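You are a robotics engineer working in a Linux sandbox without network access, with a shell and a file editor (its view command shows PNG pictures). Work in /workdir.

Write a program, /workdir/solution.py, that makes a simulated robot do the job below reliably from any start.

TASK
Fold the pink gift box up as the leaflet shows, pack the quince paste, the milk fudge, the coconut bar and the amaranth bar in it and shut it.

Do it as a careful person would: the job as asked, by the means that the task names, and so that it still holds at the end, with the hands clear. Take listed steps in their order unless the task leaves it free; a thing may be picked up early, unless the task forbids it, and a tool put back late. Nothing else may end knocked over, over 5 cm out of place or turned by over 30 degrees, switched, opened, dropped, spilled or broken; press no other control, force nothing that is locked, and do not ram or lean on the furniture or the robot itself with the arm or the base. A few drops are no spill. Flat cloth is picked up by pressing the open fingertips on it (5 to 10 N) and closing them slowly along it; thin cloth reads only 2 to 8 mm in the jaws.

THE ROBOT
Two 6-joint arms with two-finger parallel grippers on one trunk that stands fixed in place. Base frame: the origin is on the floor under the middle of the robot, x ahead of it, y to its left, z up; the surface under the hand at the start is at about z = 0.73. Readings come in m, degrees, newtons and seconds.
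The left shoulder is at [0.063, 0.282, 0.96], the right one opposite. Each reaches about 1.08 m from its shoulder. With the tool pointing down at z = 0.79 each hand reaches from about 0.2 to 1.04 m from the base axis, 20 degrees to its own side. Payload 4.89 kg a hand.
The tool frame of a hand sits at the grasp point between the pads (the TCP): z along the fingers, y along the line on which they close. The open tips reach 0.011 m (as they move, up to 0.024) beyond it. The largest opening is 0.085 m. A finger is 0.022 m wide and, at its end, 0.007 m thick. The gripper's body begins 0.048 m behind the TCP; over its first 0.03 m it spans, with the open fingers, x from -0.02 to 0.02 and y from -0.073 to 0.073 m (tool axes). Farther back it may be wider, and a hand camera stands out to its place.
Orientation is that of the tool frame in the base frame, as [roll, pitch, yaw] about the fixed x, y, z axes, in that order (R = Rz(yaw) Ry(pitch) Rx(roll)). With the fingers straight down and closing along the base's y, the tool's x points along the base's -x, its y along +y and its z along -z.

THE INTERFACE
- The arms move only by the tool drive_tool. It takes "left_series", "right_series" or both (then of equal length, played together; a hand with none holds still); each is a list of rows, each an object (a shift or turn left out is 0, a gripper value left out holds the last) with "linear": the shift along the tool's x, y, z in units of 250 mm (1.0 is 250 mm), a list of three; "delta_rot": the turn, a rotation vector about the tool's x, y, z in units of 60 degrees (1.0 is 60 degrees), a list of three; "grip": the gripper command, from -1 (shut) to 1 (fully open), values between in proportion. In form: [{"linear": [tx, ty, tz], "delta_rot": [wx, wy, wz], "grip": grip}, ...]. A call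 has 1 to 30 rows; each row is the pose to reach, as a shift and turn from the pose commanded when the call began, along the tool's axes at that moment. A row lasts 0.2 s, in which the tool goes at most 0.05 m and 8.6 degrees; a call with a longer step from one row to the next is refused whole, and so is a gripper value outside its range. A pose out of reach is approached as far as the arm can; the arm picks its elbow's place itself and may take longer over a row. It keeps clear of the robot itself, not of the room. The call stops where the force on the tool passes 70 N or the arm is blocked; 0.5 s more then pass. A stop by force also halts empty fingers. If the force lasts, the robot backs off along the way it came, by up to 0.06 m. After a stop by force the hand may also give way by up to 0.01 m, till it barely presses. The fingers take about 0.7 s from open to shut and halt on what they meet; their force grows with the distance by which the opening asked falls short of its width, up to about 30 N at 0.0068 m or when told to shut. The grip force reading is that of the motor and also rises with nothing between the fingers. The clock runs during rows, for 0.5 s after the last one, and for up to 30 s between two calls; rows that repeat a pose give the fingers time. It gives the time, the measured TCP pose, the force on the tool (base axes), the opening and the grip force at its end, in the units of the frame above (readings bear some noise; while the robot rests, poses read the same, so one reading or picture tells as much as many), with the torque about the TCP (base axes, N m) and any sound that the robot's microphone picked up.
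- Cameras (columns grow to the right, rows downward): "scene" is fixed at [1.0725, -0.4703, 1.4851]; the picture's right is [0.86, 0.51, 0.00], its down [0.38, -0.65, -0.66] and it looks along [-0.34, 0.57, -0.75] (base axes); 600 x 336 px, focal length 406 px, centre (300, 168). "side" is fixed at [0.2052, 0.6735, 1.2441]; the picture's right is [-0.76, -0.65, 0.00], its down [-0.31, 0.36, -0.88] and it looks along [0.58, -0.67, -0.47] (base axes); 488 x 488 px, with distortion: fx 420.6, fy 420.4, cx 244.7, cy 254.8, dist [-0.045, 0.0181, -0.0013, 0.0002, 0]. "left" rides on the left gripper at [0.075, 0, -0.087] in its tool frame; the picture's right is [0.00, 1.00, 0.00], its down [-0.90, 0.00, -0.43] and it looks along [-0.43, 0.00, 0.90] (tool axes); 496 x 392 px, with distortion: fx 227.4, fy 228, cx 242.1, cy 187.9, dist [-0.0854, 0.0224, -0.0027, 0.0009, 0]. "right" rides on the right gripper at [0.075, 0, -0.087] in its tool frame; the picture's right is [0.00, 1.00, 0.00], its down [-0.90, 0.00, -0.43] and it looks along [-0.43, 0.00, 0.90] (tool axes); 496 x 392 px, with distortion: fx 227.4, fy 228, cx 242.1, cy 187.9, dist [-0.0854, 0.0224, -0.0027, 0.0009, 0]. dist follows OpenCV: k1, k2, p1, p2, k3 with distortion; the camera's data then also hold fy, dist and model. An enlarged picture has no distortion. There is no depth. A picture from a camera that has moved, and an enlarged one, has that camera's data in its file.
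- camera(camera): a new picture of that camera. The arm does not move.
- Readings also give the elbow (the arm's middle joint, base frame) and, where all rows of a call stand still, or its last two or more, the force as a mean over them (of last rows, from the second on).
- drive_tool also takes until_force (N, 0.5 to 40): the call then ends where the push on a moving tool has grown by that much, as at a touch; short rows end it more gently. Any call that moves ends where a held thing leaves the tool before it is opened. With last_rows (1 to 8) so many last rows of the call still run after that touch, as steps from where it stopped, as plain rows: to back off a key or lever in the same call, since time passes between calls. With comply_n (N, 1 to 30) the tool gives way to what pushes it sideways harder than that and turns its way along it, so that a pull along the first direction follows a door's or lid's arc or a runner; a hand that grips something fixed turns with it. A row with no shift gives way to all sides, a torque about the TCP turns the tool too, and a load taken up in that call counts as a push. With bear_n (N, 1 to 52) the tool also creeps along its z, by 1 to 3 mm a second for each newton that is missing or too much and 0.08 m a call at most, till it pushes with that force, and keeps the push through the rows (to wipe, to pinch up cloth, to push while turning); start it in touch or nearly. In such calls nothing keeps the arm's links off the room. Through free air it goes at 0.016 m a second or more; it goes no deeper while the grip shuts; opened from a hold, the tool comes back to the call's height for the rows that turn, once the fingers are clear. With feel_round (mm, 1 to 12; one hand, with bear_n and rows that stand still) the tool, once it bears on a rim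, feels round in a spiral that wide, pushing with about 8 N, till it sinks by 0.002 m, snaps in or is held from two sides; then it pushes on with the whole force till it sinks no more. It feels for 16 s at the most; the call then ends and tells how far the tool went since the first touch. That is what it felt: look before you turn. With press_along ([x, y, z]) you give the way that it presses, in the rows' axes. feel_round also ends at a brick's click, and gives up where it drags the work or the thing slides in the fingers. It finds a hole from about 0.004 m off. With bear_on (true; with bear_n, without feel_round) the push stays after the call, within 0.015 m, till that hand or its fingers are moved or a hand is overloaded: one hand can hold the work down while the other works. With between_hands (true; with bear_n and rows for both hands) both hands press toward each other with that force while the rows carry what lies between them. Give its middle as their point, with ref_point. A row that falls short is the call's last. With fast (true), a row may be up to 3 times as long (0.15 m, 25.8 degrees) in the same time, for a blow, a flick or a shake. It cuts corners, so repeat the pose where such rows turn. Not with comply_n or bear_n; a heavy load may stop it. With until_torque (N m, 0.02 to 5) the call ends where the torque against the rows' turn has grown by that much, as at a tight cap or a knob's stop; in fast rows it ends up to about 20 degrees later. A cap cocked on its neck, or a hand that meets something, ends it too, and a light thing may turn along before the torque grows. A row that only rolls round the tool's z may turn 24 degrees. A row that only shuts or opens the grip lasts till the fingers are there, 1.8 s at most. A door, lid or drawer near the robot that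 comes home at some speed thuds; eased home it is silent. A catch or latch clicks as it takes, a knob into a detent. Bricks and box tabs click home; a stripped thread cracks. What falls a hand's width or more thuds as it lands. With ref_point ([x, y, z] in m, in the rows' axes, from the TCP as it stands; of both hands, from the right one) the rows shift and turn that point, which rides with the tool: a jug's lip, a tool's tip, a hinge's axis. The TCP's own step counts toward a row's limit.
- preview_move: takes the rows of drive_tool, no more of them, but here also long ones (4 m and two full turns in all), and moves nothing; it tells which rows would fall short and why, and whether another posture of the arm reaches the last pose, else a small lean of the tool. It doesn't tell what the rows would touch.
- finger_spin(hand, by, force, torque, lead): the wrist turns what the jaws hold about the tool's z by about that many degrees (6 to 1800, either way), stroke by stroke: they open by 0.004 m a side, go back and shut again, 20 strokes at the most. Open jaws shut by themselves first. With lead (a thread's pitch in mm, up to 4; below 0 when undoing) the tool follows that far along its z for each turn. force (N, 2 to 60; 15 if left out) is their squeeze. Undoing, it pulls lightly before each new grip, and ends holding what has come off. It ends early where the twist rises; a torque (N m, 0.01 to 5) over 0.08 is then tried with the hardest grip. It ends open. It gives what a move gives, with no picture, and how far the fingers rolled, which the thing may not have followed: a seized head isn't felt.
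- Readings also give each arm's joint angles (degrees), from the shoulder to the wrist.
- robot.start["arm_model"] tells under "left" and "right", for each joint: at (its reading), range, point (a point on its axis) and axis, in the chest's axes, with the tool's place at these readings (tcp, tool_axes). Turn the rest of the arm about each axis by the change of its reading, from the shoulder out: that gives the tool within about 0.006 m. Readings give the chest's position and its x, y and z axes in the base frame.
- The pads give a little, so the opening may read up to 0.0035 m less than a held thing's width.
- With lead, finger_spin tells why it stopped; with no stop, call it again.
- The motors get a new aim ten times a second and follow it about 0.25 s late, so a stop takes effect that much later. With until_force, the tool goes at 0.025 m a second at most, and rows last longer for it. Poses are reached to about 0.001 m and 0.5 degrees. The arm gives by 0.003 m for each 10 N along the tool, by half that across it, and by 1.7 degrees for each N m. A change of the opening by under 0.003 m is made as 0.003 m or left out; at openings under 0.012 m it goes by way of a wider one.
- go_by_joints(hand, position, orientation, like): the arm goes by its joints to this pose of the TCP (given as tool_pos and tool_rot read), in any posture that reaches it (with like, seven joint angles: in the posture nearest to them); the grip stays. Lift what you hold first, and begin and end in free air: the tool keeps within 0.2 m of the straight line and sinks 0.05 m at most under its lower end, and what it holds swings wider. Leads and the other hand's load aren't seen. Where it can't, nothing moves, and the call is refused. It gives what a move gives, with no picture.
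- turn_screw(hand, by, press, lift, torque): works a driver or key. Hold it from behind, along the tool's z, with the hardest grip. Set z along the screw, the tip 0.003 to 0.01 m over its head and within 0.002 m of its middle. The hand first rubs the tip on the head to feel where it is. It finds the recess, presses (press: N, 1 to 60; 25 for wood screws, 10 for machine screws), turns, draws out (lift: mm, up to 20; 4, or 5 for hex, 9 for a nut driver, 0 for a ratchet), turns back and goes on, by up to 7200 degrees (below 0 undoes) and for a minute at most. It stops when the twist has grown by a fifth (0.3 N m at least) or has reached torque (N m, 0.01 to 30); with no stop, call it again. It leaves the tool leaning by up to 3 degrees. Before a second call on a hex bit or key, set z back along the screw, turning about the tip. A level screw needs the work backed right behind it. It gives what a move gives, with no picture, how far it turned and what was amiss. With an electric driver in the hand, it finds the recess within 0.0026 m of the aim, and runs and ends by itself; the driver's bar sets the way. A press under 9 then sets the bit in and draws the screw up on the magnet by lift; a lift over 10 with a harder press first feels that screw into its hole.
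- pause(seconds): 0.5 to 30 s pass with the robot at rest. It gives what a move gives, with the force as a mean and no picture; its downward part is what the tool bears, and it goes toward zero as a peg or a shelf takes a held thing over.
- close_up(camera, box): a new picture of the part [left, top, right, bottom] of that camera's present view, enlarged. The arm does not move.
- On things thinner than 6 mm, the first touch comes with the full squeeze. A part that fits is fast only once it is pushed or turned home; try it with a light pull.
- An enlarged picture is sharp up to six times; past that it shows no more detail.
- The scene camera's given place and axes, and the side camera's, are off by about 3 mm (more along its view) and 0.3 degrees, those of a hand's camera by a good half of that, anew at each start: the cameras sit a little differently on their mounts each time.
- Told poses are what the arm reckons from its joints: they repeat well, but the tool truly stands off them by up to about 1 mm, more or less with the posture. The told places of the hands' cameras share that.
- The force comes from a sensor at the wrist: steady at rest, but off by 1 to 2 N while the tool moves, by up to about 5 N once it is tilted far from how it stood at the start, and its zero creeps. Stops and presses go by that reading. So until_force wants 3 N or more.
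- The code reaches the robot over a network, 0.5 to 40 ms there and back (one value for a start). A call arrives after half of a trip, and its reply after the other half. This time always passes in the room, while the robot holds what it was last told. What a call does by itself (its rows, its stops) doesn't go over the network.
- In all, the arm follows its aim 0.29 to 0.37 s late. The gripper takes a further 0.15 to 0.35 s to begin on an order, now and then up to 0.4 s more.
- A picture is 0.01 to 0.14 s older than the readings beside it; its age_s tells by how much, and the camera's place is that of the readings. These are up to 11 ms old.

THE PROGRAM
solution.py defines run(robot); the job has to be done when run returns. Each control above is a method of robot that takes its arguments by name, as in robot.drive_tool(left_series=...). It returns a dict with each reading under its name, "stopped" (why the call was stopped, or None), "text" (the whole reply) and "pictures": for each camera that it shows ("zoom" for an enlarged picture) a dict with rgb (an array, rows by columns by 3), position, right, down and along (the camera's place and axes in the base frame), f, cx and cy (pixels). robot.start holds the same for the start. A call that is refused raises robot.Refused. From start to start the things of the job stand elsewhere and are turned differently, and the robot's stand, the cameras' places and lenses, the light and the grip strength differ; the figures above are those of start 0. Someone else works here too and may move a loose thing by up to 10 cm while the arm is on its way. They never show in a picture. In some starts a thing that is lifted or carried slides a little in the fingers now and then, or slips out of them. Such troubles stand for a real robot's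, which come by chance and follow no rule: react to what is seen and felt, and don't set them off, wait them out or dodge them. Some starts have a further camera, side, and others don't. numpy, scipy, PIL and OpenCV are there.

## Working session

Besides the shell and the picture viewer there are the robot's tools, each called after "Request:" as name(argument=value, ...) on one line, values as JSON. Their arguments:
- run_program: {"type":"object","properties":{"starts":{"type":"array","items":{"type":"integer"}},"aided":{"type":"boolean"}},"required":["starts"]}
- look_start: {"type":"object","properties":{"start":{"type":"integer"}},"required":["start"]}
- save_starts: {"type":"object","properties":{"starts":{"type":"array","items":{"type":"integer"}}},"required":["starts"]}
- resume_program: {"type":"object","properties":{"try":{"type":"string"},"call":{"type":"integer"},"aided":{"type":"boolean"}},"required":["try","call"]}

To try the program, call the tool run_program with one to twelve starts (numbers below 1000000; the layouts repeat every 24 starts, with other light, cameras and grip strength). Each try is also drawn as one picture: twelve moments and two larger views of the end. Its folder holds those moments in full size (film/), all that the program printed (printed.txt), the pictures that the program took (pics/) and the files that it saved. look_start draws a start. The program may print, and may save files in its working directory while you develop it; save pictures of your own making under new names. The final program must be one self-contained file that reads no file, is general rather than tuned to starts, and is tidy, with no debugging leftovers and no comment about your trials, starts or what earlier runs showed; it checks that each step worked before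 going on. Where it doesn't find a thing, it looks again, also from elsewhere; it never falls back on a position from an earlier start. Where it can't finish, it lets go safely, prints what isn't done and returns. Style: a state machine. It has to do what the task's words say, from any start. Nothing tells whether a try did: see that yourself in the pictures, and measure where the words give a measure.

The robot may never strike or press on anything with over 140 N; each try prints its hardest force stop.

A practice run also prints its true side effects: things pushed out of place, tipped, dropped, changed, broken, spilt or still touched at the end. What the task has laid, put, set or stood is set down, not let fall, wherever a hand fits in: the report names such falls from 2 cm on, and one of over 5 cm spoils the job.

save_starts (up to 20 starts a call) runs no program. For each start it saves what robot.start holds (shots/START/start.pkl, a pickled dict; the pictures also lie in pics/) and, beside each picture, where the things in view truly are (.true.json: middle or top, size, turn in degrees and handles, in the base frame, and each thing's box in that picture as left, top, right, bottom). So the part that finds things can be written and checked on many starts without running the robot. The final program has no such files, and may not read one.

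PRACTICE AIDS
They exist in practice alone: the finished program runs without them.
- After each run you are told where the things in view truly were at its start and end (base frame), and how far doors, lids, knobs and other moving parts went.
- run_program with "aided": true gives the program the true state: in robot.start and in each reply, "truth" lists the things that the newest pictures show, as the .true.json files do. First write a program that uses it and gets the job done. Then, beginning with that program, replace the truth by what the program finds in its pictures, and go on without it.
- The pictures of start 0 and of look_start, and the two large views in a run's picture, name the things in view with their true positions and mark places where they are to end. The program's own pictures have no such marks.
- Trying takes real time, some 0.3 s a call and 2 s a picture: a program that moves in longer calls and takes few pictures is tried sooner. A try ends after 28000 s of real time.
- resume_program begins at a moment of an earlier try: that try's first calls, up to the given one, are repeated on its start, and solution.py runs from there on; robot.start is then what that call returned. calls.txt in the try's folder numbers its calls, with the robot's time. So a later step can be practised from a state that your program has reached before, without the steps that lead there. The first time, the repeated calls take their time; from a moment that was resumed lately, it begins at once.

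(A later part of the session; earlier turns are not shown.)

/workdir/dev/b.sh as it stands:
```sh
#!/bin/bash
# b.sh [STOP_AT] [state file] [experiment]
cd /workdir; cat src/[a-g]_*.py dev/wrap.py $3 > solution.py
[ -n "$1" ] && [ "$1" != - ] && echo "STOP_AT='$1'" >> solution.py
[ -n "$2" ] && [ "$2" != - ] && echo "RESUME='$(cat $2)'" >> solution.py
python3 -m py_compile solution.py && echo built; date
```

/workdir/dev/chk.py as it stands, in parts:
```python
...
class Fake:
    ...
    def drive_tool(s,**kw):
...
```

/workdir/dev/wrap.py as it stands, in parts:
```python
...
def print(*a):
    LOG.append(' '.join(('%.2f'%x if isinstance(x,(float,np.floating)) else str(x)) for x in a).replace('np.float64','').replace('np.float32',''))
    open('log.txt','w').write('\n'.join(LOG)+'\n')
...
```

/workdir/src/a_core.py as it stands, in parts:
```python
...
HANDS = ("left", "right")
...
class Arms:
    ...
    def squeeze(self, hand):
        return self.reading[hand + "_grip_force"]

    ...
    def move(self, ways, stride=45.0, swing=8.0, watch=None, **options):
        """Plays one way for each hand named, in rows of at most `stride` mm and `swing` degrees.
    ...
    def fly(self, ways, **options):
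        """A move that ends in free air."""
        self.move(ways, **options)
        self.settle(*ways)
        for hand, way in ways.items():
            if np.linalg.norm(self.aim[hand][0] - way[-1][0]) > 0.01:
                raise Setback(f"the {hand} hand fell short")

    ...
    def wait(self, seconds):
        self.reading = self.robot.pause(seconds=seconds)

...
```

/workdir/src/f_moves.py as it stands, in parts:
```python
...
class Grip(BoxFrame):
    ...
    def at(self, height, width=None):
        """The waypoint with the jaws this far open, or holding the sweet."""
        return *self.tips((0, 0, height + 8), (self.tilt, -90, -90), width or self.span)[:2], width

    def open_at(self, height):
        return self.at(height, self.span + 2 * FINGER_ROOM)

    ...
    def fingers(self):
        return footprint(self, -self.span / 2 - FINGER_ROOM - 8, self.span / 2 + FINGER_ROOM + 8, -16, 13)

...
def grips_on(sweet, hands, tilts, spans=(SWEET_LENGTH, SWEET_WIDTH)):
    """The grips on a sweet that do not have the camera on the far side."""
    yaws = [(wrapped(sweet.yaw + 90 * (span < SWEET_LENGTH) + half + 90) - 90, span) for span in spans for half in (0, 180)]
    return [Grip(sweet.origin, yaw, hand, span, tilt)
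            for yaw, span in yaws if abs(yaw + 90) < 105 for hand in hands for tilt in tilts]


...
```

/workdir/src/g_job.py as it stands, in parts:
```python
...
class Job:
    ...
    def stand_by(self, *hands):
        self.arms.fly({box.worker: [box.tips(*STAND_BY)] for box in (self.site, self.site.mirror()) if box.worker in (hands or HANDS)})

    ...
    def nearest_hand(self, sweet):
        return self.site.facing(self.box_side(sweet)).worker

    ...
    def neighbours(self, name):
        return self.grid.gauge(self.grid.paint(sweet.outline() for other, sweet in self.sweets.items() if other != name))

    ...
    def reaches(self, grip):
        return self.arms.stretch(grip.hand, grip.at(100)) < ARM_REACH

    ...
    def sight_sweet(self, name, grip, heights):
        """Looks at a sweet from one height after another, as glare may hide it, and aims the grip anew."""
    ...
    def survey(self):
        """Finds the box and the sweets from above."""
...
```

Request:
run_program(starts=[7,8,10,14,15,16,18,19], aided=true)

```text
start 7: the program ran to its end; ended at 700 s after 443 calls; force stops 0; side effects: none; picture: runs/052_start7/film.png
truly, at the start (base frame, m): pink gift box middle [0.775, -0.052, 0.731], turned -98.0 degrees; quince paste middle [0.608, 0.176, 0.739], turned 96.0 degrees; pink gift box inside top [0.779, -0.052, 0.732], turned -98.0 degrees; milk fudge middle [0.85, -0.25, 0.739], turned -138.0 degrees; coconut bar middle [0.983, -0.207, 0.739], turned 64.0 degrees; amaranth bar middle [0.685, 0.267, 0.739], turned 85.0 degrees; brass wing nut middle [0.79, 0.397, 0.83], turned -90.0 degrees; pink gift box right front ear middle [0.683, -0.146, 0.731], turned to -0.0 degrees (shut 90.0, open 0.0);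 pink gift box right inner wall middle [0.751, -0.218, 0.731], turned to 0.0 degrees (shut 90.0, open 0.0); pink gift box right wall top middle [0.755, -0.191, 0.731], turned to 0.0 degrees (shut 90.0, open 0.0); pink gift box right outer wall middle [0.759, -0.163, 0.731], turned to -0.0 degrees (shut 90.0, open 0.0); mill bridge middle [0.79, 0.461, 0.819], turned -90.0 degrees; pink gift box left front ear middle [0.714, 0.065, 0.731], turned to -0.0 degrees (shut 90.0, open 0.0); pink gift box front wall middle [0.697, -0.04, 0.731], turned to 0.0 degrees (shut 90.0, open 0.0); pink gift box left inner wall middle [0.8, 0.114, 0.731], turned to 0.0 degrees (shut 90.0, open 0.0); pink gift box left wall top middle [0.796, 0.087, 0.731], turned to 0.0 degrees (shut 90.0, open 0.0)
truly, at the end (base frame, m): pink gift box middle [0.633, -0.002, 0.731], turned -90.0 degrees; quince paste middle [0.653, 0.039, 0.741], turned 90.0 degrees; pink gift box inside top [0.637, -0.002, 0.732], turned -90.0 degrees; milk fudge middle [0.654, -0.039, 0.741], turned -89.0 degrees; coconut bar middle [0.611, -0.042, 0.741], turned 88.0 degrees; amaranth bar middle [0.613, 0.035, 0.741], turned 89.0 degrees; pink gift box right wall top middle [0.633, -0.086, 0.783], turned to 90.9 degrees (shut 90.0, open 0.0); pink gift box left wall top middle [0.634, 0.082, 0.783], turned to 90.3 degrees (shut 90.0, open 0.0); pink gift box right back ear middle [0.663, -0.086, 0.755], turned to 89.5 degrees (shut 90.0, open 0.0); pink gift box right outer wall middle [0.633, -0.088, 0.757], turned to 89.5 degrees (shut 90.0, open 0.0); pink gift box right lid wing middle [0.631, -0.08, 0.763], turned to 87.8 degrees (shut 90.0, open 0.0); pink gift box right inner wall middle [0.633, -0.084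, 0.757], turned to 89.2 degrees (shut 90.0, open 0.0); pink gift box left outer wall middle [0.634, 0.084, 0.757], turned to 89.5 degrees (shut 90.0, open 0.0); pink gift box left lid wing middle [0.632, 0.076, 0.763], turned to 88.7 degrees (shut 90.0, open 0.0); pink gift box right front ear middle [0.602, -0.086, 0.756], turned to 89.5 degrees (shut 90.0, open 0.0); pink gift box left inner wall middle [0.634, 0.079, 0.757], turned to 89.0 degrees (shut 90.0, open 0.0)
truly, parts that move: pink gift box right front ear turns from 90 (shut) to 0 (open) degrees: -0 at the start, -37.4 to 159.3 on the way, 89.5 at the end; pink gift box right inner wall turns from 90 (shut) to 0 (open) degrees: 0 at the start, 0 to 107.4 on the way, 89.2 at the end; pink gift box right wall top turns from 90 (shut) to 0 (open) degrees: 0 at the start, -0.1 to 101.5 on the way, 90.9 at the end; pink gift box right outer wall turns from 90 (shut) to 0 (open) degrees: -0 at the start, -0 to 90.3 on the way, 89.5 at the end; pink gift box left front ear turns from 90 (shut) to 0 (open) degrees: -0 at the start, -37.4 to 159.6 on the way, 89.5 at the end; pink gift box front wall turns from 90 (shut) to 0 (open) degrees: 0 at the start, 0 to 152.2 on the way, 89.1 at the end; pink gift box left inner wall turns from 90 (shut) to 0 (open) degrees: 0 at the start, 0 to 106.8 on the way, 89 at the end; pink gift box left wall top turns from 90 (shut) to 0 (open) degrees: 0 at the start, -0.1 to 103 on the way, 90.3 at the end

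start 8: the program ran to its end; ended at 714 s after 454 calls; force stops 0; side effects: none; picture: runs/052_start8/film.png
truly, at the start (base frame, m): pink gift box middle [0.771, -0.033, 0.731], turned -111.0 degrees; quince paste middle [0.697, 0.208, 0.739], turned 113.0 degrees; pink gift box inside top [0.775, -0.035, 0.732], turned -111.0 degrees; milk fudge middle [0.896, -0.246, 0.739], turned -10.0 degrees; coconut bar middle [0.75, -0.302, 0.739], turned 3.0 degrees; amaranth bar middle [1.004, 0.172, 0.739], turned 73.0 degrees; brass wing nut middle [0.84, 0.347, 0.83], turned -90.0 degrees; mill bridge middle [0.84, 0.411, 0.819], turned -90.0 degrees; pink gift box left front ear middle [0.737, 0.094, 0.731], turned to -0.0 degrees (shut 90.0, open 0.0); brass wing nut middle [0.84, 0.475, 0.83], turned -90.0 degrees; pink gift box left inner wall middle [0.832, 0.124, 0.731], turned to 0.0 degrees (shut 90.0, open 0.0); pink gift box left wall top middle [0.821, 0.098, 0.731], turned to 0.0 degrees (shut 90.0, open 0.0); pink gift box left outer wall middle [0.811, 0.071, 0.731], turned to -0.0 degrees (shut 90.0, open 0.0); new grinding disc middle [0.92, 0.271, 0.742], turned -90.0 degrees; pink gift box right inner wall middle [0.71, -0.19, 0.731], turned to 0.0 degrees (shut 90.0, open 0.0); pink gift box right wall top middle [0.72, -0.164, 0.731], turned to 0.0 degrees (shut 90.0, open 0.0)
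truly, at the end (base frame, m): pink gift box middle [0.684, -0.027, 0.731], turned -91.0 degrees; quince paste middle [0.703, 0.014, 0.741], turned 89.0 degrees; pink gift box inside top [0.688, -0.027, 0.732], turned -91.0 degrees; milk fudge middle [0.704, -0.063, 0.741], turned -91.0 degrees; coconut bar middle [0.664, -0.067, 0.741], turned -92.0 degrees; amaranth bar middle [0.666, 0.009, 0.741], turned 89.0 degrees; pink gift box right wall top middle [0.683, -0.111, 0.783], turned to 93.2 degrees (shut 90.0, open 0.0); pink gift box left wall top middle [0.684, 0.056, 0.783], turned to 88.6 degrees (shut 90.0, open 0.0); pink gift box right back ear middle [0.712, -0.111, 0.755], turned to 89.5 degrees (shut 90.0, open 0.0); pink gift box right outer wall middle [0.682, -0.113, 0.757], turned to 89.5 degrees (shut 90.0, open 0.0); pink gift box right lid wing middle [0.681, -0.106, 0.762], turned to 87.9 degrees (shut 90.0, open 0.0); pink gift box right inner wall middle [0.683, -0.109, 0.757], turned to 86.9 degrees (shut 90.0, open 0.0); pink gift box left outer wall middle [0.685, 0.059, 0.757], turned to 89.5 degrees (shut 90.0, open 0.0); pink gift box left lid wing middle [0.683, 0.051, 0.762], turned to 88.8 degrees (shut 90.0, open 0.0); pink gift box right front ear middle [0.652, -0.111, 0.756], turned to 89.5 degrees (shut 90.0, open 0.0); pink gift box left inner wall middle [0.684, 0.054, 0.758], turned to 90.6 degrees (shut 90.0, open 0.0)
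truly, parts that move: pink gift box left front ear turns from 90 (shut) to 0 (open) degrees: -0 at the start, -33.9 to 160.1 on the way, 89.5 at the end; pink gift box left inner wall turns from 90 (shut) to 0 (open) degrees: 0 at the start, 0 to 106.4 on the way, 90.6 at the end; pink gift box left wall top turns from 90 (shut) to 0 (open) degrees: 0 at the start, -0.1 to 103 on the way, 88.6 at the end; pink gift box left outer wall turns from 90 (shut) to 0 (open) degrees: -0 at the start, -0 to 90.5 on the way, 89.5 at the end; pink gift box right inner wall turns from 90 (shut) to 0 (open) degrees: 0 at the start, 0 to 106.6 on the way, 86.9 at the end; pink gift box right wall top turns from 90 (shut) to 0 (open) degrees: 0 at the start, -0.1 to 101.5 on the way, 93.2 at the end; pink gift box right outer wall turns from 90 (shut) to 0 (open) degrees: -0 at the start, -0 to 90.5 on the way, 89.5 at the end; pink gift box right back ear turns from 90 (shut) to 0 (open) degrees: 0 at the start, -27.7 to 154.3 on the way, 89.5 at the end

start 10: the program ran to its end; ended at 595 s after 365 calls; force stops 0; side effects: sweet quince broken; picture: runs/052_start10/film.png
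truly, at the start (base frame, m): pink gift box middle [0.688, -0.105, 0.731], turned -84.0 degrees; quince paste middle [0.919, 0.088, 0.739], turned 30.0 degrees; pink gift box inside top [0.692, -0.105, 0.732], turned -84.0 degrees; milk fudge middle [0.74, -0.383, 0.739], turned 2.0 degrees; coconut bar middle [0.881, -0.323, 0.739], turned 100.0 degrees; amaranth bar middle [0.748, 0.147, 0.739], turned -9.0 degrees; pink gift box left inner wall middle [0.671, 0.062, 0.731], turned to 0.0 degrees (shut 90.0, open 0.0); pink gift box left front ear middle [0.6, -0.007, 0.731], turned to -0.0 degrees (shut 90.0, open 0.0); pink gift box left wall top middle [0.674, 0.034, 0.731], turned to 0.0 degrees (shut 90.0, open 0.0); pink gift box left outer wall middle [0.677, 0.006, 0.731], turned to -0.0 degrees (shut 90.0, open 0.0); brass wing nut middle [0.79, 0.297, 0.83], turned -90.0 degrees; pink gift box left back ear middle [0.755, 0.009, 0.731], turned to 0.0 degrees (shut 90.0, open 0.0); pink gift box front wall middle [0.61, -0.114, 0.731], turned to 0.0 degrees (shut 90.0, open 0.0); mill bridge middle [0.79, 0.361, 0.819], turned -90.0 degrees; pink gift box right inner wall middle [0.706, -0.273, 0.731], turned to 0.0 degrees (shut 90.0, open 0.0); pink gift box right front ear middle [0.622, -0.219, 0.731], turned to -0.0 degrees (shut 90.0, open 0.0)
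truly, at the end (base frame, m): pink gift box middle [0.633, -0.122, 0.731], turned -90.0 degrees; quince paste middle [0.65, -0.082, 0.741], turned 89.0 degrees; pink gift box inside top [0.637, -0.122, 0.732], turned -90.0 degrees; milk fudge middle [0.652, -0.158, 0.741], turned -90.0 degrees; coconut bar middle [0.611, -0.162, 0.741], turned 89.0 degrees; amaranth bar middle [0.613, -0.086, 0.741], turned -90.0 degrees; pink gift box right wall top middle [0.633, -0.206, 0.783], turned to 89.8 degrees (shut 90.0, open 0.0); pink gift box left wall top middle [0.633, -0.038, 0.783], turned to 90.0 degrees (shut 90.0, open 0.0); pink gift box right back ear middle [0.663, -0.206, 0.755], turned to 89.5 degrees (shut 90.0, open 0.0); pink gift box right outer wall middle [0.633, -0.208, 0.757], turned to 89.5 degrees (shut 90.0, open 0.0); pink gift box right lid wing middle [0.631, -0.2, 0.763], turned to 87.8 degrees (shut 90.0, open 0.0); pink gift box right inner wall middle [0.633, -0.203, 0.758], turned to 90.3 degrees (shut 90.0, open 0.0); pink gift box left lid wing middle [0.632, -0.044, 0.763], turned to 87.9 degrees (shut 90.0, open 0.0); pink gift box left outer wall middle [0.633, -0.036, 0.757], turned to 89.5 degrees (shut 90.0, open 0.0); pink gift box right front ear middle [0.603, -0.206, 0.756], turned to 89.5 degrees (shut 90.0, open 0.0); pink gift box left inner wall middle [0.633, -0.041, 0.757], turned to 90.0 degrees (shut 90.0, open 0.0)
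truly, parts that move: pink gift box left inner wall turns from 90 (shut) to 0 (open) degrees: 0 at the start, 0 to 106.8 on the way, 90 at the end; pink gift box left front ear turns from 90 (shut) to 0 (open) degrees: -0 at the start, -30.8 to 158.9 on the way, 89.5 at the end; pink gift box left wall top turns from 90 (shut) to 0 (open) degrees: 0 at the start, -0.1 to 102.9 on the way, 90 at the end; pink gift box left outer wall turns from 90 (shut) to 0 (open) degrees: -0 at the start, -0 to 90.4 on the way, 89.5 at the end; pink gift box left back ear turns from 90 (shut) to 0 (open) degrees: 0 at the start, -27.7 to 149.6 on the way, 89.5 at the end; pink gift box front wall turns from 90 (shut) to 0 (open) degrees: 0 at the start, 0 to 150.8 on the way, 89.1 at the end; pink gift box right inner wall turns from 90 (shut) to 0 (open) degrees: 0 at the start, 0 to 105.2 on the way, 90.3 at the end; pink gift box right front ear turns from 90 (shut) to 0 (open) degrees: -0 at the start, -30.8 to 160.1 on the way, 89.5 at the end

start 14: the program ran to its end; ended at 618 s after 396 calls; force stops 0; side effects: none; picture: runs/052_start14/film.png
truly, at the start (base frame, m): pink gift box middle [0.73, 0.071, 0.731], turned -81.0 degrees; quince paste middle [0.712, 0.351, 0.739], turned -28.0 degrees; pink gift box inside top [0.734, 0.072, 0.732], turned -81.0 degrees; milk fudge middle [0.935, -0.087, 0.739], turned 82.0 degrees; coconut bar middle [0.841, -0.162, 0.739], turned -117.0 degrees; amaranth bar middle [0.936, 0.256, 0.739], turned -25.0 degrees; brass wing nut middle [0.84, 0.497, 0.83], turned -90.0 degrees; mill bridge middle [0.84, 0.561, 0.819], turned -90.0 degrees; pink gift box left inner wall middle [0.705, 0.237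, 0.731], turned to 0.0 degrees (shut 90.0, open 0.0); pink gift box left wall top middle [0.709, 0.21, 0.731], turned to 0.0 degrees (shut 90.0, open 0.0); pink gift box right front ear middle [0.669, -0.046, 0.731], turned to -0.0 degrees (shut 90.0, open 0.0); brass wing nut middle [0.84, 0.625, 0.83], turned -90.0 degrees; pink gift box left outer wall middle [0.713, 0.182, 0.731], turned to -0.0 degrees (shut 90.0, open 0.0); pink gift box left front ear middle [0.637, 0.165, 0.731], turned to -0.0 degrees (shut 90.0, open 0.0); pink gift box left back ear middle [0.791, 0.188, 0.731], turned to 0.0 degrees (shut 90.0, open 0.0); new grinding disc middle [0.92, 0.421, 0.742], turned -90.0 degrees
truly, at the end (base frame, m): pink gift box middle [0.68, 0.101, 0.731], turned -90.0 degrees; quince paste middle [0.701, 0.142, 0.741], turned -90.0 degrees; pink gift box inside top [0.684, 0.101, 0.732], turned -90.0 degrees; milk fudge middle [0.699, 0.065, 0.741], turned 90.0 degrees; coconut bar middle [0.659, 0.06, 0.741], turned -91.0 degrees; amaranth bar middle [0.658, 0.137, 0.741], turned -90.0 degrees; pink gift box left wall top middle [0.68, 0.185, 0.783], turned to 90.1 degrees (shut 90.0, open 0.0); pink gift box right wall top middle [0.68, 0.017, 0.783], turned to 90.7 degrees (shut 90.0, open 0.0); pink gift box left back ear middle [0.71, 0.185, 0.755], turned to 89.5 degrees (shut 90.0, open 0.0); pink gift box left outer wall middle [0.68, 0.187, 0.757], turned to 89.5 degrees (shut 90.0, open 0.0); pink gift box left lid wing middle [0.678, 0.179, 0.763], turned to 87.8 degrees (shut 90.0, open 0.0); pink gift box left inner wall middle [0.68, 0.182, 0.757], turned to 90.0 degrees (shut 90.0, open 0.0); pink gift box right lid wing middle [0.678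, 0.023, 0.763], turned to 87.9 degrees (shut 90.0, open 0.0); pink gift box right outer wall middle [0.68, 0.015, 0.757], turned to 89.5 degrees (shut 90.0, open 0.0); pink gift box left front ear middle [0.649, 0.185, 0.756], turned to 89.5 degrees (shut 90.0, open 0.0); pink gift box right inner wall middle [0.68, 0.02, 0.757], turned to 89.3 degrees (shut 90.0, open 0.0)
truly, parts that move: pink gift box left inner wall turns from 90 (shut) to 0 (open) degrees: 0 at the start, 0 to 105 on the way, 90 at the end; pink gift box left wall top turns from 90 (shut) to 0 (open) degrees: 0 at the start, -0.1 to 102.2 on the way, 90.1 at the end; pink gift box right front ear turns from 90 (shut) to 0 (open) degrees: -0 at the start, -31.6 to 157.7 on the way, 89.5 at the end; pink gift box left outer wall turns from 90 (shut) to 0 (open) degrees: -0 at the start, -0 to 90.4 on the way, 89.5 at the end; pink gift box left front ear turns from 90 (shut) to 0 (open) degrees: -0 at the start, -31.6 to 161.1 on the way, 89.5 at the end; pink gift box left back ear turns from 90 (shut) to 0 (open) degrees: 0 at the start, -28.3 to 150.7 on the way, 89.5 at the end; pink gift box right outer wall turns from 90 (shut) to 0 (open) degrees: -0 at the start, -0 to 90.5 on the way, 89.5 at the end; pink gift box right wall top turns from 90 (shut) to 0 (open) degrees: 0 at the start, -0.1 to 103 on the way, 90.7 at the end

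start 15: the program ran to its end; ended at 975 s after 647 calls; force stops 0; side effects: sweet amaranth broken; sweet fudge broken; picture: runs/052_start15/film.png
truly, at the start (base frame, m): pink gift box middle [0.798, -0.119, 0.731], turned -105.0 degrees; quince paste middle [0.783, 0.16, 0.739], turned 129.0 degrees; pink gift box inside top [0.802, -0.121, 0.732], turned -105.0 degrees; milk fudge middle [0.823, -0.366, 0.739], turned 136.0 degrees; coconut bar middle [0.961, -0.307, 0.74], turned -51.0 degrees; amaranth bar middle [0.955, 0.03, 0.739], turned 84.0 degrees; pink gift box right inner wall middle [0.753, -0.282, 0.731], turned to 0.0 degrees (shut 90.0, open 0.0); pink gift box right wall top middle [0.761, -0.255, 0.731], turned to 0.0 degrees (shut 90.0, open 0.0); pink gift box right outer wall middle [0.768, -0.227, 0.731], turned to 0.0 degrees (shut 90.0, open 0.0); pink gift box right front ear middle [0.695, -0.202, 0.731], turned to -0.0 degrees (shut 90.0, open 0.0); pink gift box right back ear middle [0.845, -0.243, 0.731], turned to 0.0 degrees (shut 90.0, open 0.0); brass wing nut middle [0.84, 0.297, 0.83], turned -90.0 degrees; mill bridge middle [0.84, 0.361, 0.819], turned -90.0 degrees; pink gift box right lid wing middle [0.926, -0.255, 0.731], turned to -0.0 degrees (shut 90.0, open 0.0); pink gift box front wall middle [0.722, -0.099, 0.731], turned to -0.0 degrees (shut 90.0, open 0.0); brass wing nut middle [0.84, 0.425, 0.83], turned -90.0 degrees
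truly, at the end (base frame, m): pink gift box middle [0.684, -0.091, 0.731], turned -90.0 degrees; quince paste middle [0.707, -0.056, 0.741], turned 89.0 degrees; pink gift box inside top [0.688, -0.091, 0.732], turned -90.0 degrees; milk fudge middle [0.823, -0.365, 0.739], turned 135.0 degrees; coconut bar middle [0.949, -0.348, 0.739], turned -90.0 degrees; amaranth bar middle [0.698, 0.197, 0.739], turned 86.0 degrees; pink gift box left lid wing middle [0.739, 0.005, 0.837], turned to 0.0 degrees (shut 90.0, open 0.0); pink gift box tuck flap middle [0.739, -0.091, 0.911], turned to 1.0 degrees (shut 90.0, open 0.0); pink gift box right lid wing middle [0.738, -0.188, 0.837], turned to 0.0 degrees (shut 90.0, open 0.0); pink gift box left wall top middle [0.684, -0.007, 0.783], turned to 89.1 degrees (shut 90.0, open 0.0); brass wing nut middle [0.84, 0.297, 0.83], turned -90.0 degrees; pink gift box left outer wall middle [0.684, -0.005, 0.757], turned to 89.5 degrees (shut 90.0, open 0.0); pink gift box left inner wall middle [0.684, -0.01, 0.758], turned to 90.1 degrees (shut 90.0, open 0.0); pink gift box left back ear middle [0.715, -0.008, 0.756], turned to 89.5 degrees (shut 90.0, open 0.0); pink gift box left front ear middle [0.654, -0.007, 0.755], turned to 89.5 degrees (shut 90.0, open 0.0); pink gift box lid middle [0.738, -0.091, 0.835], turned to 0.1 degrees (shut 90.0, open 0.0)
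truly, parts that move: pink gift box right inner wall turns from 90 (shut) to 0 (open) degrees: 0 at the start, 0 to 105.7 on the way, 87.6 at the end; pink gift box right wall top turns from 90 (shut) to 0 (open) degrees: 0 at the start, -0.1 to 102.4 on the way, 92.4 at the end; pink gift box right outer wall turns from 90 (shut) to 0 (open) degrees: 0 at the start, 0 to 90.5 on the way, 89.5 at the end; pink gift box right front ear turns from 90 (shut) to 0 (open) degrees: -0 at the start, -28.9 to 158.7 on the way, 89.5 at the end; pink gift box right back ear turns from 90 (shut) to 0 (open) degrees: 0 at the start, -29.5 to 152.8 on the way, 89.5 at the end; pink gift box right lid wing turns from 90 (shut) to 0 (open) degrees: -0 at the start, -0 to -0 on the way, 0 at the end; pink gift box front wall turns from 90 (shut) to 0 (open) degrees: -0 at the start, -0 to 150.4 on the way, 90 at the end; pink gift box left front ear turns from 90 (shut) to 0 (open) degrees: -0 at the start, -28.9 to 162.3 on the way, 89.5 at the end

start 16: the program ran to its end; ended at 357 s after 214 calls; force stops 0; side effects: none; picture: runs/052_start16/film.png
truly, at the start (base frame, m): pink gift box middle [0.741, 0.153, 0.731], turned -109.0 degrees; quince paste middle [0.693, 0.345, 0.739], turned -51.0 degrees; pink gift box inside top [0.745, 0.152, 0.732], turned -109.0 degrees; milk fudge middle [0.895, -0.101, 0.739], turned -19.0 degrees; coconut bar middle [0.794, -0.161, 0.739], turned -106.0 degrees; amaranth bar middle [0.949, 0.277, 0.739], turned 85.0 degrees; brass wing nut middle [0.84, 0.497, 0.83], turned -90.0 degrees; pink gift box left front ear middle [0.702, 0.28, 0.731], turned to -0.0 degrees (shut 90.0, open 0.0); pink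 gift box left inner wall middle [0.796, 0.313, 0.731], turned to 0.0 degrees (shut 90.0, open 0.0); pink gift box left wall top middle [0.787, 0.286, 0.731], turned to 0.0 degrees (shut 90.0, open 0.0); pink gift box left outer wall middle [0.778, 0.259, 0.731], turned to -0.0 degrees (shut 90.0, open 0.0); mill bridge middle [0.84, 0.561, 0.819], turned -90.0 degrees; pink gift box right inner wall middle [0.687, -0.006, 0.731], turned to 0.0 degrees (shut 90.0, open 0.0); pink gift box front wall middle [0.667, 0.179, 0.731], turned to 0.0 degrees (shut 90.0, open 0.0); pink gift box right wall top middle [0.696, 0.021, 0.731], turned to 0.0 degrees (shut 90.0, open 0.0); pink gift box right outer wall middle [0.705, 0.048, 0.731], turned to -0.0 degrees (shut 90.0, open 0.0)
truly, at the end (base frame, m): pink gift box middle [0.644, 0.061, 0.731], turned -91.0 degrees; quince paste middle [0.686, 0.377, 0.739], turned 85.0 degrees; pink gift box inside top [0.648, 0.061, 0.732], turned -91.0 degrees; milk fudge middle [0.915, -0.162, 0.739], turned 85.0 degrees; coconut bar middle [0.794, -0.161, 0.739], turned -106.0 degrees; amaranth bar middle [0.949, 0.277, 0.739], turned 85.0 degrees; pink gift box right lid wing middle [0.737, -0.037, 0.828], turned to 0.0 degrees (shut 90.0, open 0.0); pink gift box left lid wing middle [0.739, 0.157, 0.828], turned to 0.0 degrees (shut 90.0, open 0.0); pink gift box left front ear middle [0.585, 0.168, 0.755], turned to -14.9 degrees (shut 90.0, open 0.0); pink gift box left inner wall middle [0.646, 0.229, 0.731], turned to 0.0 degrees (shut 90.0, open 0.0); pink gift box right inner wall middle [0.642, -0.107, 0.731], turned to 0.0 degrees (shut 90.0, open 0.0); pink gift box left wall top middle [0.646, 0.201, 0.731],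 turned to -0.0 degrees (shut 90.0, open 0.0); pink gift box right back ear middle [0.68, -0.024, 0.761], turned to 87.8 degrees (shut 90.0, open 0.0); pink gift box right wall top middle [0.642, -0.079, 0.731], turned to -0.0 degrees (shut 90.0, open 0.0); pink gift box left outer wall middle [0.645, 0.173, 0.731], turned to 0.1 degrees (shut 90.0, open 0.0); pink gift box left back ear middle [0.71, 0.166, 0.753], turned to -11.6 degrees (shut 90.0, open 0.0)
truly, parts that move: pink gift box left front ear turns from 90 (shut) to 0 (open) degrees: -0 at the start, -35 to -0 on the way, -14.9 at the end; pink gift box left inner wall turns from 90 (shut) to 0 (open) degrees: 0 at the start, 0 to 0.1 on the way, 0 at the end; pink gift box left wall top turns from 90 (shut) to 0 (open) degrees: 0 at the start, 0 to 0 on the way, -0 at the end; pink gift box left outer wall turns from 90 (shut) to 0 (open) degrees: -0 at the start, -0 to 0.1 on the way, 0.1 at the end; pink gift box right inner wall turns from 90 (shut) to 0 (open) degrees: 0 at the start, 0 to 0.1 on the way, 0 at the end; pink gift box front wall turns from 90 (shut) to 0 (open) degrees: 0 at the start, 0 to 151.7 on the way, 88.3 at the end; pink gift box right wall top turns from 90 (shut) to 0 (open) degrees: 0 at the start, -0.1 to 0 on the way, -0 at the end; pink gift box right outer wall turns from 90 (shut) to 0 (open) degrees: -0 at the start, -0 to -0 on the way, 0 at the end

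start 18: the program ran to its end; ended at 698 s after 435 calls; force stops 0; side effects: sweet fudge broken; picture: runs/052_start18/film.png
truly, at the start (base frame, m): pink gift box middle [0.732, -0.067, 0.731], turned -70.0 degrees; quince paste middle [0.734, 0.242, 0.739], turned 145.0 degrees; pink gift box inside top [0.736, -0.065, 0.732], turned -70.0 degrees; milk fudge middle [0.777, -0.282, 0.74], turned -82.0 degrees; coconut bar middle [0.928, -0.288, 0.739], turned 93.0 degrees; amaranth bar middle [0.947, 0.146, 0.739], turned 27.0 degrees; brass wing nut middle [0.79, 0.397, 0.83], turned -90.0 degrees; pink gift box left inner wall middle [0.674, 0.091, 0.731], turned to 0.0 degrees (shut 90.0, open 0.0); pink gift box right front ear middle [0.696, -0.194, 0.731], turned to -0.0 degrees (shut 90.0, open 0.0); pink gift box left wall top middle [0.684, 0.065, 0.731], turned to 0.0 degrees (shut 90.0, open 0.0); pink gift box left outer wall middle [0.693, 0.038, 0.731], turned to -0.0 degrees (shut 90.0, open 0.0); pink gift box left back ear middle [0.768, 0.06, 0.731], turned to 0.0 degrees (shut 90.0, open 0.0); pink gift box front wall middle [0.658, -0.094, 0.731], turned to 0.0 degrees (shut 90.0, open 0.0); pink gift box left front ear middle [0.622, 0.006, 0.731], turned to -0.0 degrees (shut 90.0, open 0.0); mill bridge middle [0.79, 0.461, 0.819], turned -90.0 degrees; pink gift box left lid wing middle [0.849, 0.079, 0.731], turned to 0.0 degrees (shut 90.0, open 0.0)
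truly, at the end (base frame, m): pink gift box middle [0.634, -0.02, 0.731], turned -90.0 degrees; quince paste middle [0.653, 0.021, 0.741], turned 90.0 degrees; pink gift box inside top [0.638, -0.02, 0.732], turned -90.0 degrees; milk fudge middle [0.654, -0.056, 0.741], turned -90.0 degrees; coconut bar middle [0.615, -0.063, 0.741], turned 89.0 degrees; amaranth bar middle [0.612, 0.016, 0.741], turned 90.0 degrees; pink gift box right wall top middle [0.635, -0.104, 0.783], turned to 91.3 degrees (shut 90.0, open 0.0); pink gift box left wall top middle [0.634, 0.064, 0.783], turned to 89.2 degrees (shut 90.0, open 0.0); pink gift box right back ear middle [0.664, -0.104, 0.755], turned to 89.5 degrees (shut 90.0, open 0.0); pink gift box right outer wall middle [0.635, -0.106, 0.757], turned to 89.5 degrees (shut 90.0, open 0.0); pink gift box right lid wing middle [0.633, -0.098, 0.763], turned to 87.8 degrees (shut 90.0, open 0.0); pink gift box right inner wall middle [0.635, -0.101, 0.757], turned to 88.9 degrees (shut 90.0, open 0.0); pink gift box left lid wing middle [0.632, 0.058, 0.763], turned to 88.8 degrees (shut 90.0, open 0.0); pink gift box left outer wall middle [0.634, 0.066, 0.757], turned to 89.5 degrees (shut 90.0, open 0.0); pink gift box right front ear middle [0.604, -0.104, 0.756], turned to 89.5 degrees (shut 90.0, open 0.0); pink gift box left inner wall middle [0.634, 0.061, 0.758], turned to 90.0 degrees (shut 90.0, open 0.0)
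truly, parts that move: pink gift box left inner wall turns from 90 (shut) to 0 (open) degrees: 0 at the start, 0 to 107.7 on the way, 90 at the end; pink gift box right front ear turns from 90 (shut) to 0 (open) degrees: -0 at the start, -27.7 to 158.6 on the way, 89.5 at the end; pink gift box left wall top turns from 90 (shut) to 0 (open) degrees: 0 at the start, -0.1 to 102.9 on the way, 89.2 at the end; pink gift box left outer wall turns from 90 (shut) to 0 (open) degrees: -0 at the start, -0 to 90.5 on the way, 89.5 at the end; pink gift box left back ear turns from 90 (shut) to 0 (open) degrees: 0 at the start, -27.7 to 151.4 on the way, 89.5 at the end; pink gift box front wall turns from 90 (shut) to 0 (open) degrees: 0 at the start, 0 to 149.5 on the way, 89.2 at the end; pink gift box left front ear turns from 90 (shut) to 0 (open) degrees: -0 at the start, -27.7 to 158.4 on the way, 89.5 at the end; pink gift box left lid wing turns from 90 (shut) to 0 (open) degrees: 0 at the start, 0 to 145.9 on the way, 88.8 at the end

start 19: the program ran to its end; ended at 608 s after 387 calls; force stops 0; side effects: none; picture: runs/052_start19/film.png
truly, at the start (base frame, m): pink gift box middle [0.692, -0.088, 0.731], turned -115.0 degrees; quince paste middle [0.678, 0.199, 0.739], turned -145.0 degrees; pink gift box inside top [0.695, -0.089, 0.732], turned -115.0 degrees; milk fudge middle [0.902, -0.272, 0.74], turned 127.0 degrees; coconut bar middle [0.821, -0.287, 0.74], turned -166.0 degrees; amaranth bar middle [0.818, 0.149, 0.739], turned 157.0 degrees; brass wing nut middle [0.79, 0.347, 0.83], turned -90.0 degrees; pink gift box right inner wall middle [0.62, -0.24, 0.731], turned to -0.0 degrees (shut 90.0, open 0.0); pink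 gift box right wall top middle [0.632, -0.215, 0.731], turned to -0.0 degrees (shut 90.0, open 0.0); mill bridge middle [0.79, 0.411, 0.819], turned -90.0 degrees; pink gift box right outer wall middle [0.644, -0.189, 0.731], turned to 0.0 degrees (shut 90.0, open 0.0); pink gift box right front ear middle [0.576, -0.151, 0.731], turned to 0.0 degrees (shut 90.0, open 0.0); pink gift box left front ear middle [0.667, 0.042, 0.731], turned to -0.0 degrees (shut 90.0, open 0.0); pink gift box right back ear middle [0.717, -0.217, 0.731], turned to 0.0 degrees (shut 90.0, open 0.0); pink gift box left inner wall middle [0.763, 0.064, 0.731], turned to -0.0 degrees (shut 90.0, open 0.0); brass wing nut middle [0.79, 0.475, 0.83], turned -90.0 degrees
truly, at the end (base frame, m): pink gift box middle [0.634, -0.073, 0.731], turned -90.0 degrees; quince paste middle [0.653, -0.03, 0.741], turned -91.0 degrees; pink gift box inside top [0.638, -0.073, 0.732], turned -90.0 degrees; milk fudge middle [0.653, -0.107, 0.741], turned 90.0 degrees; coconut bar middle [0.613, -0.113, 0.741], turned -91.0 degrees; amaranth bar middle [0.613, -0.036, 0.741], turned 90.0 degrees; pink gift box right wall top middle [0.634, -0.157, 0.783], turned to 91.0 degrees (shut 90.0, open 0.0); pink gift box left wall top middle [0.634, 0.011, 0.783], turned to 91.2 degrees (shut 90.0, open 0.0); pink gift box right back ear middle [0.664, -0.157, 0.755], turned to 89.5 degrees (shut 90.0, open 0.0); pink gift box right outer wall middle [0.634, -0.159, 0.757], turned to 89.5 degrees (shut 90.0, open 0.0); pink gift box right lid wing middle [0.633, -0.151, 0.763], turned to 87.9 degrees (shut 90.0, open 0.0); pink gift box right inner wall middle [0.634, -0.154, 0.757], turned to 89.1 degrees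 (shut 90.0, open 0.0); pink gift box left outer wall middle [0.634, 0.013, 0.757], turned to 89.5 degrees (shut 90.0, open 0.0); pink gift box right front ear middle [0.604, -0.157, 0.756], turned to 89.5 degrees (shut 90.0, open 0.0); pink gift box left lid wing middle [0.633, 0.005, 0.763], turned to 87.8 degrees (shut 90.0, open 0.0); pink gift box left inner wall middle [0.634, 0.008, 0.757], turned to 88.9 degrees (shut 90.0, open 0.0)
truly, parts that move: pink gift box right inner wall turns from 90 (shut) to 0 (open) degrees: -0 at the start, -0 to 104.6 on the way, 89.1 at the end; pink gift box right wall top turns from 90 (shut) to 0 (open) degrees: -0 at the start, -0.1 to 102 on the way, 91 at the end; pink gift box right outer wall turns from 90 (shut) to 0 (open) degrees: 0 at the start, 0 to 90.5 on the way, 89.5 at the end; pink gift box right front ear turns from 90 (shut) to 0 (open) degrees: 0 at the start, -27.7 to 161.2 on the way, 89.5 at the end; pink gift box left front ear turns from 90 (shut) to 0 (open) degrees: -0 at the start, -27.7 to 159.3 on the way, 89.5 at the end; pink gift box right back ear turns from 90 (shut) to 0 (open) degrees: 0 at the start, -30 to 152.7 on the way, 89.5 at the end; pink gift box left inner wall turns from 90 (shut) to 0 (open) degrees: -0 at the start, -0 to 107.4 on the way, 88.9 at the end; pink gift box left outer wall turns from 90 (shut) to 0 (open) degrees: -0 at the start, -0 to 90.5 on the way, 89.5 at the end
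```

```bash
cd /workdir; dev/lg.sh 052 | head -70; for s in 2 6 11 13; do dev/lg.sh 049 | sed -n "/== start$s:/,/== /p" | head -8; done
```

```text
== start10: 2 parks, 2 drags, [595s #365] end
   ! 56 pick_up/close_on_sweet row 1 (left hand): the held thing left the tool l:z0.759 w29.3 F0.1
   pick 58 qui l 34 18 w=29.7 F=0.8 ([0.919, 0.088, 0.739], 30.0) [-0. -1.]
== start14: 3 parks, 2 drags, [618s #396] end
   ! 259 pick_up/close_on_sweet row 1 (left hand): the held thing left the tool l:z0.754 w61.5 F1.2
== start15: 26 parks, 3 drags, [975s #647] end
   pick 30 coc r 58 6 w=58.4 F=15.0 ([0.961, -0.307, 0.74], -51.0) [-0. -2.]
   ! 56 pick_up/close_on_sweet row 1 (left hand): the held thing left the tool l:z0.753 w55.4 F0.1
   pick 59 ama l 58 30 w=82.5 F=0.1 ([0.955, 0.03, 0.739], 84.0) None
PARK: the fingers missed the amaranth bar
#59 RECOVER 78s 797,-120,-105.4 e(-1,1,0)
   pick 84 ama l 58 30 w=82.5 F=0.1 ([0.956, 0.03, 0.739], 84.0) None
PARK: the fingers missed the amaranth bar
#84 RECOVER 112s 797,-120,-105.4 e(-1,1,0)
   pick 109 ama l 58 30 w=82.5 F=0.1 ([0.956, 0.029, 0.739], 85.0) None
PARK: the fingers missed the amaranth bar
#109 RECOVER 149s 797,-120,-105.4 e(-1,1,0)
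   pick 134 ama l 58 30 w=82.5 F=0.0 ([0.956, 0.029, 0.739], 85.0) None
PARK: the fingers missed the amaranth bar
#134 RECOVER 183s 797,-120,-105.4 e(-1,1,0)
   pick 159 ama l 58 30 w=82.5 F=0.1 ([0.956, 0.029, 0.739], 85.0) None
PARK: the fingers missed the amaranth bar
#159 RECOVER 218s 797,-120,-105.4 e(-1,1,0)
   pick 184 ama l 58 30 w=81.8 F=0.1 ([0.956, 0.03, 0.739], 85.0) None
PARK: the fingers missed the amaranth bar
#184 RECOVER 256s 797,-120,-105.5 e(-1,1,0)
   pick 209 ama l 58 30 w=81.8 F=0.0 ([0.956, 0.029, 0.739], 86.0) None
PARK: the fingers missed the amaranth bar
#209 RECOVER 292s 797,-120,-105.4 e(-1,1,0)
   pick 234 ama l 58 30 w=81.8 F=0.1 ([0.956, 0.028, 0.739], 86.0) None
PARK: the fingers missed the amaranth bar
#234 RECOVER 327s 797,-120,-105.5 e(-1,1,0)
   pick 259 ama l 58 30 w=81.8 F=0.0 ([0.956, 0.027, 0.739], 86.0) None
PARK: the fingers missed the amaranth bar
#259 RECOVER 363s 797,-120,-105.4 e(-1,1,0)
   pick 284 ama l 58 30 w=81.8 F=0.0 ([0.956, 0.028, 0.739], 86.0) None
PARK: the fingers missed the amaranth bar
#284 RECOVER 398s 797,-120,-105.4 e(-1,1,0)
   pick 309 ama l 58 30 w=81.8 F=0.1 ([0.956, 0.028, 0.739], 86.0) None
PARK: the fingers missed the amaranth bar
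#309 RECOVER 432s 797,-120,-105.4 e(-1,1,0)
   pick 334 ama l 58 30 w=81.8 F=0.1 ([0.956, 0.027, 0.739], 86.0) None
PARK: the fingers missed the amaranth bar
#334 RECOVER 468s 797,-120,-105.4 e(-1,1,0)
   pick 358 ama l 58 30 w=54.5 F=0.8 ([0.956, 0.026, 0.739], 86.0) [ 0. -4.]
   ! 552 pick_up/close_on_sweet row 1 (left hand): the held thing left the tool l:z0.755 w52.5 F2.0
   ! 582 pick_up/close_on_sweet row 1 (right hand): the held thing left the tool r:z0.755 w55.4 F0.0
   pick 585 mil r 58 20 w=82.5 F=0.1 ([0.823, -0.366, 0.739], 136.0) None
PACK: the fingers missed the milk fudge
#585 RECOVER 891s 683,-91,-90.6 e(-0,1,1)
   pick 615 mil r 58 20 w=81.8 F=0.0 ([0.823, -0.365, 0.739], 135.0) None
PACK: the fingers missed the milk fudge
#615 RECOVER 934s 684,-91,-91.2 e(-0,0,1)
   pick 645 mil r 58 20 w=81.8 F=0.1 ([0.823, -0.365, 0.739], 135.0) None
PACK: the fingers missed the milk fudge
Not done: milk fudge, coconut bar, amaranth bar, left wing, right wing, flap, lid
#645 GIVE_UP 975s 684,-91,-91.3 e(-0,0,1)
== start16: 4 parks, 2 drags, [357s #214] end
   ! 31 pick_up/close_on_sweet row 1 (left hand): the held thing left the tool l:z0.760 w29.4 F1.7
   pick 33 qui l 34 6 w=29.4 F=1.2 ([0.693, 0.345, 0.739], -51.0) [ 1. -2.]
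   pick 57 mil r 58 6 w=82.6 F=0.0 ([0.952, -0.088, 0.739], -19.0) None
PARK: the milk fudge is not where it was
#57 RECOVER 73s 742,154,-109.0 e(2,-1,-0)
#154 EARS 266s 644,62,-90.4 e(1,0,-1) bw=76/75 rfe=-3/92 rbe=90/88
#186 EARS 315s 644,62,-90.4 e(1,0,-1) rfe=-6/94
Not done: left front ear, left back ear, right front ear, left inner wall, right inner wall, quince paste, milk fudge, coconut bar, amaranth bar, left wing, right wing, flap, lid
#210 GIVE_UP 357s 644,62,-90.4 e(1,0,-1)
== start18: 2 parks, 2 drags, [698s #435] end
#146 EARS 275s 595,-21,-89.2 e(1,-1,0) rfe=-6/92 rbe=90/89
   pick 269 mil r 58 20 w=82.5 F=0.0 ([0.826, -0.203, 0.739], -85.0) None
== start2: 3 parks, 2 drags, [592s #356] end
== start6: 1 parks, 3 drags, [584s #359] end
== start6: 1 parks, 3 drags, [584s #359] end
#198 SLIDE 351s 639,0,-90.2 e(0,-4,0)
   pick 219 qui l 58 20 w=82.0 F=0.1 ([0.671, 0.349, 0.739], 102.0) None
#205 PACK 363s 639,0,-90.2 e(0,-4,0)
PACK: the quince paste is not where it was
#219 RECOVER 367s 639,0,-90.2 e(0,-4,0)
== start7: 14 parks, 0 drags, [436s #337] end
== start11: 1 parks, 2 drags, [562s #337] end
   pick 260 ama l 58 6 w=82.5 F=0.1 ([0.956, 0.39, 0.739], 89.0) None
PACK: the amaranth bar is not where it was
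#260 RECOVER 420s 634,81,-90.0 e(0,2,-0)
== start13: 2 parks, 2 drags, [561s #333] end
== start13: 2 parks, 2 drags, [561s #333] end
== start14: 15 parks, 0 drags, [412s #335] end
```

```bash
cd /workdir; grep -h "pinch_front" runs/052_start{15,18,16}/log.txt | uniq | head -8 | tr '\n' ' '; grep -A3 "pick.* mil" runs/052_start18/log.txt | cut -c1-130 | head -14; cat > dev/x53.py <<'E'
def experiment(job,spy):
    a=job.arms; job.survey(); job.stand_by()
    def ask(h,w):
        r=spy.r.drive_tool(**{h+'_series':[{'grip':float(2*w/85-1)}]}); a.reading=r; return '*' if r['stopped'] else ''
    for name in ('quince paste','milk fudge','amaranth bar'):
        for span in (58.,34.):
            s=job.sweets[name]; nb=job.neighbours(name)
            G=[g for g in grips_on(s,HANDS,(6,18,30),[span]) if job.reaches(g) and nb(g.fingers())>2]
            if not G or (span==34 and name[0]!='q'): continue
            g=max(G,key=lambda g:20*(g.hand==job.nearest_hand(s))-g.tilt/6); h=g.hand
            a.fly({h:[g.open_at(130)]})
            try:
                for heights in ((100,140),(40,70,100)): g=job.sight_sweet(name,g,heights)
            except Setback: print(name,'moved'); job.survey(); job.stand_by(); continue
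            a.fly({h:[g.open_at(30)]}); a.fly({h:[g.open_at(0)]},stride=16); a.move({h:[g.at(0,span+8)]*3})
            D=((2.5,4,5.3,7,2.5) if span>40 else (2,3,4,2)) if name[0]=='q' else (1.6,2.3,3.0,3.6,1.6)
            o=[]
            for d in D:
                o.append(f'| {d}:')
                for k in range(5):
                    ask(h,span+8); st=''
                    for w in np.arange(span-d,span+4,3.1)[::-1]: st+=ask(h,w); f0=a.squeeze(h); a.wait(0.5)
                    o.append(f'{a.squeeze(h):.1f}{st}'+(f'({f0})' if f0>a.squeeze(h)+2 else ''))
            print(name[:3],int(span),g.tilt,*o)
            a.move({h:[g.open_at(0)]*2}); a.fly({h:[g.open_at(130)]}); job.stand_by()
E
dev/b.sh - - dev/x53.py
```

```text
   pinch_front_wall w=2.0 F=35.1    pinch_front_wall w=2.0 F=34.7    pinch_front_wall w=2.0 F=34.4    pinch_front_wall w=2.1 F=30.2    pinch_front_wall w=2.1 F=29.4    pinch_front_wall w=2.1 F=29.5    pinch_front_wall w=1.9 F=21.6    pick 30 mil r 34 6 w=32.7 F=4.1 ([0.777, -0.282, 0.74], -82.0) [ 1. -1.]
#15 PARK 40s 732,-67,-69.5 e(-0,-0,-0)
#35 SURVEY 45s 732,-67,-69.5 e(0,0,-0)
   pick 55 ama l 34 18 w=32.7 F=5.9 ([0.947, 0.146, 0.739], 27.0) [-2. -1.]
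--
   pick 269 mil r 58 20 w=82.5 F=0.0 ([0.826, -0.203, 0.739], -85.0) None
#255 PACK 442s 634,-20,-89.4 e(0,1,0)
PACK: the milk fudge is not where it was
#269 RECOVER 446s 634,-20,-89.4 e(0,1,0)
--
   pick 300 mil r 58 20 w=82.5 F=0.1 ([0.826, -0.203, 0.739], -85.0) None
#281 PACK 482s 635,-20,-89.5 e(-0,0,1)
PACK: the fingers missed the milk fudge
#300 RECOVER 487s 635,-20,-89.5 e(-0,0,1)
built
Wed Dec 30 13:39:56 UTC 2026
```

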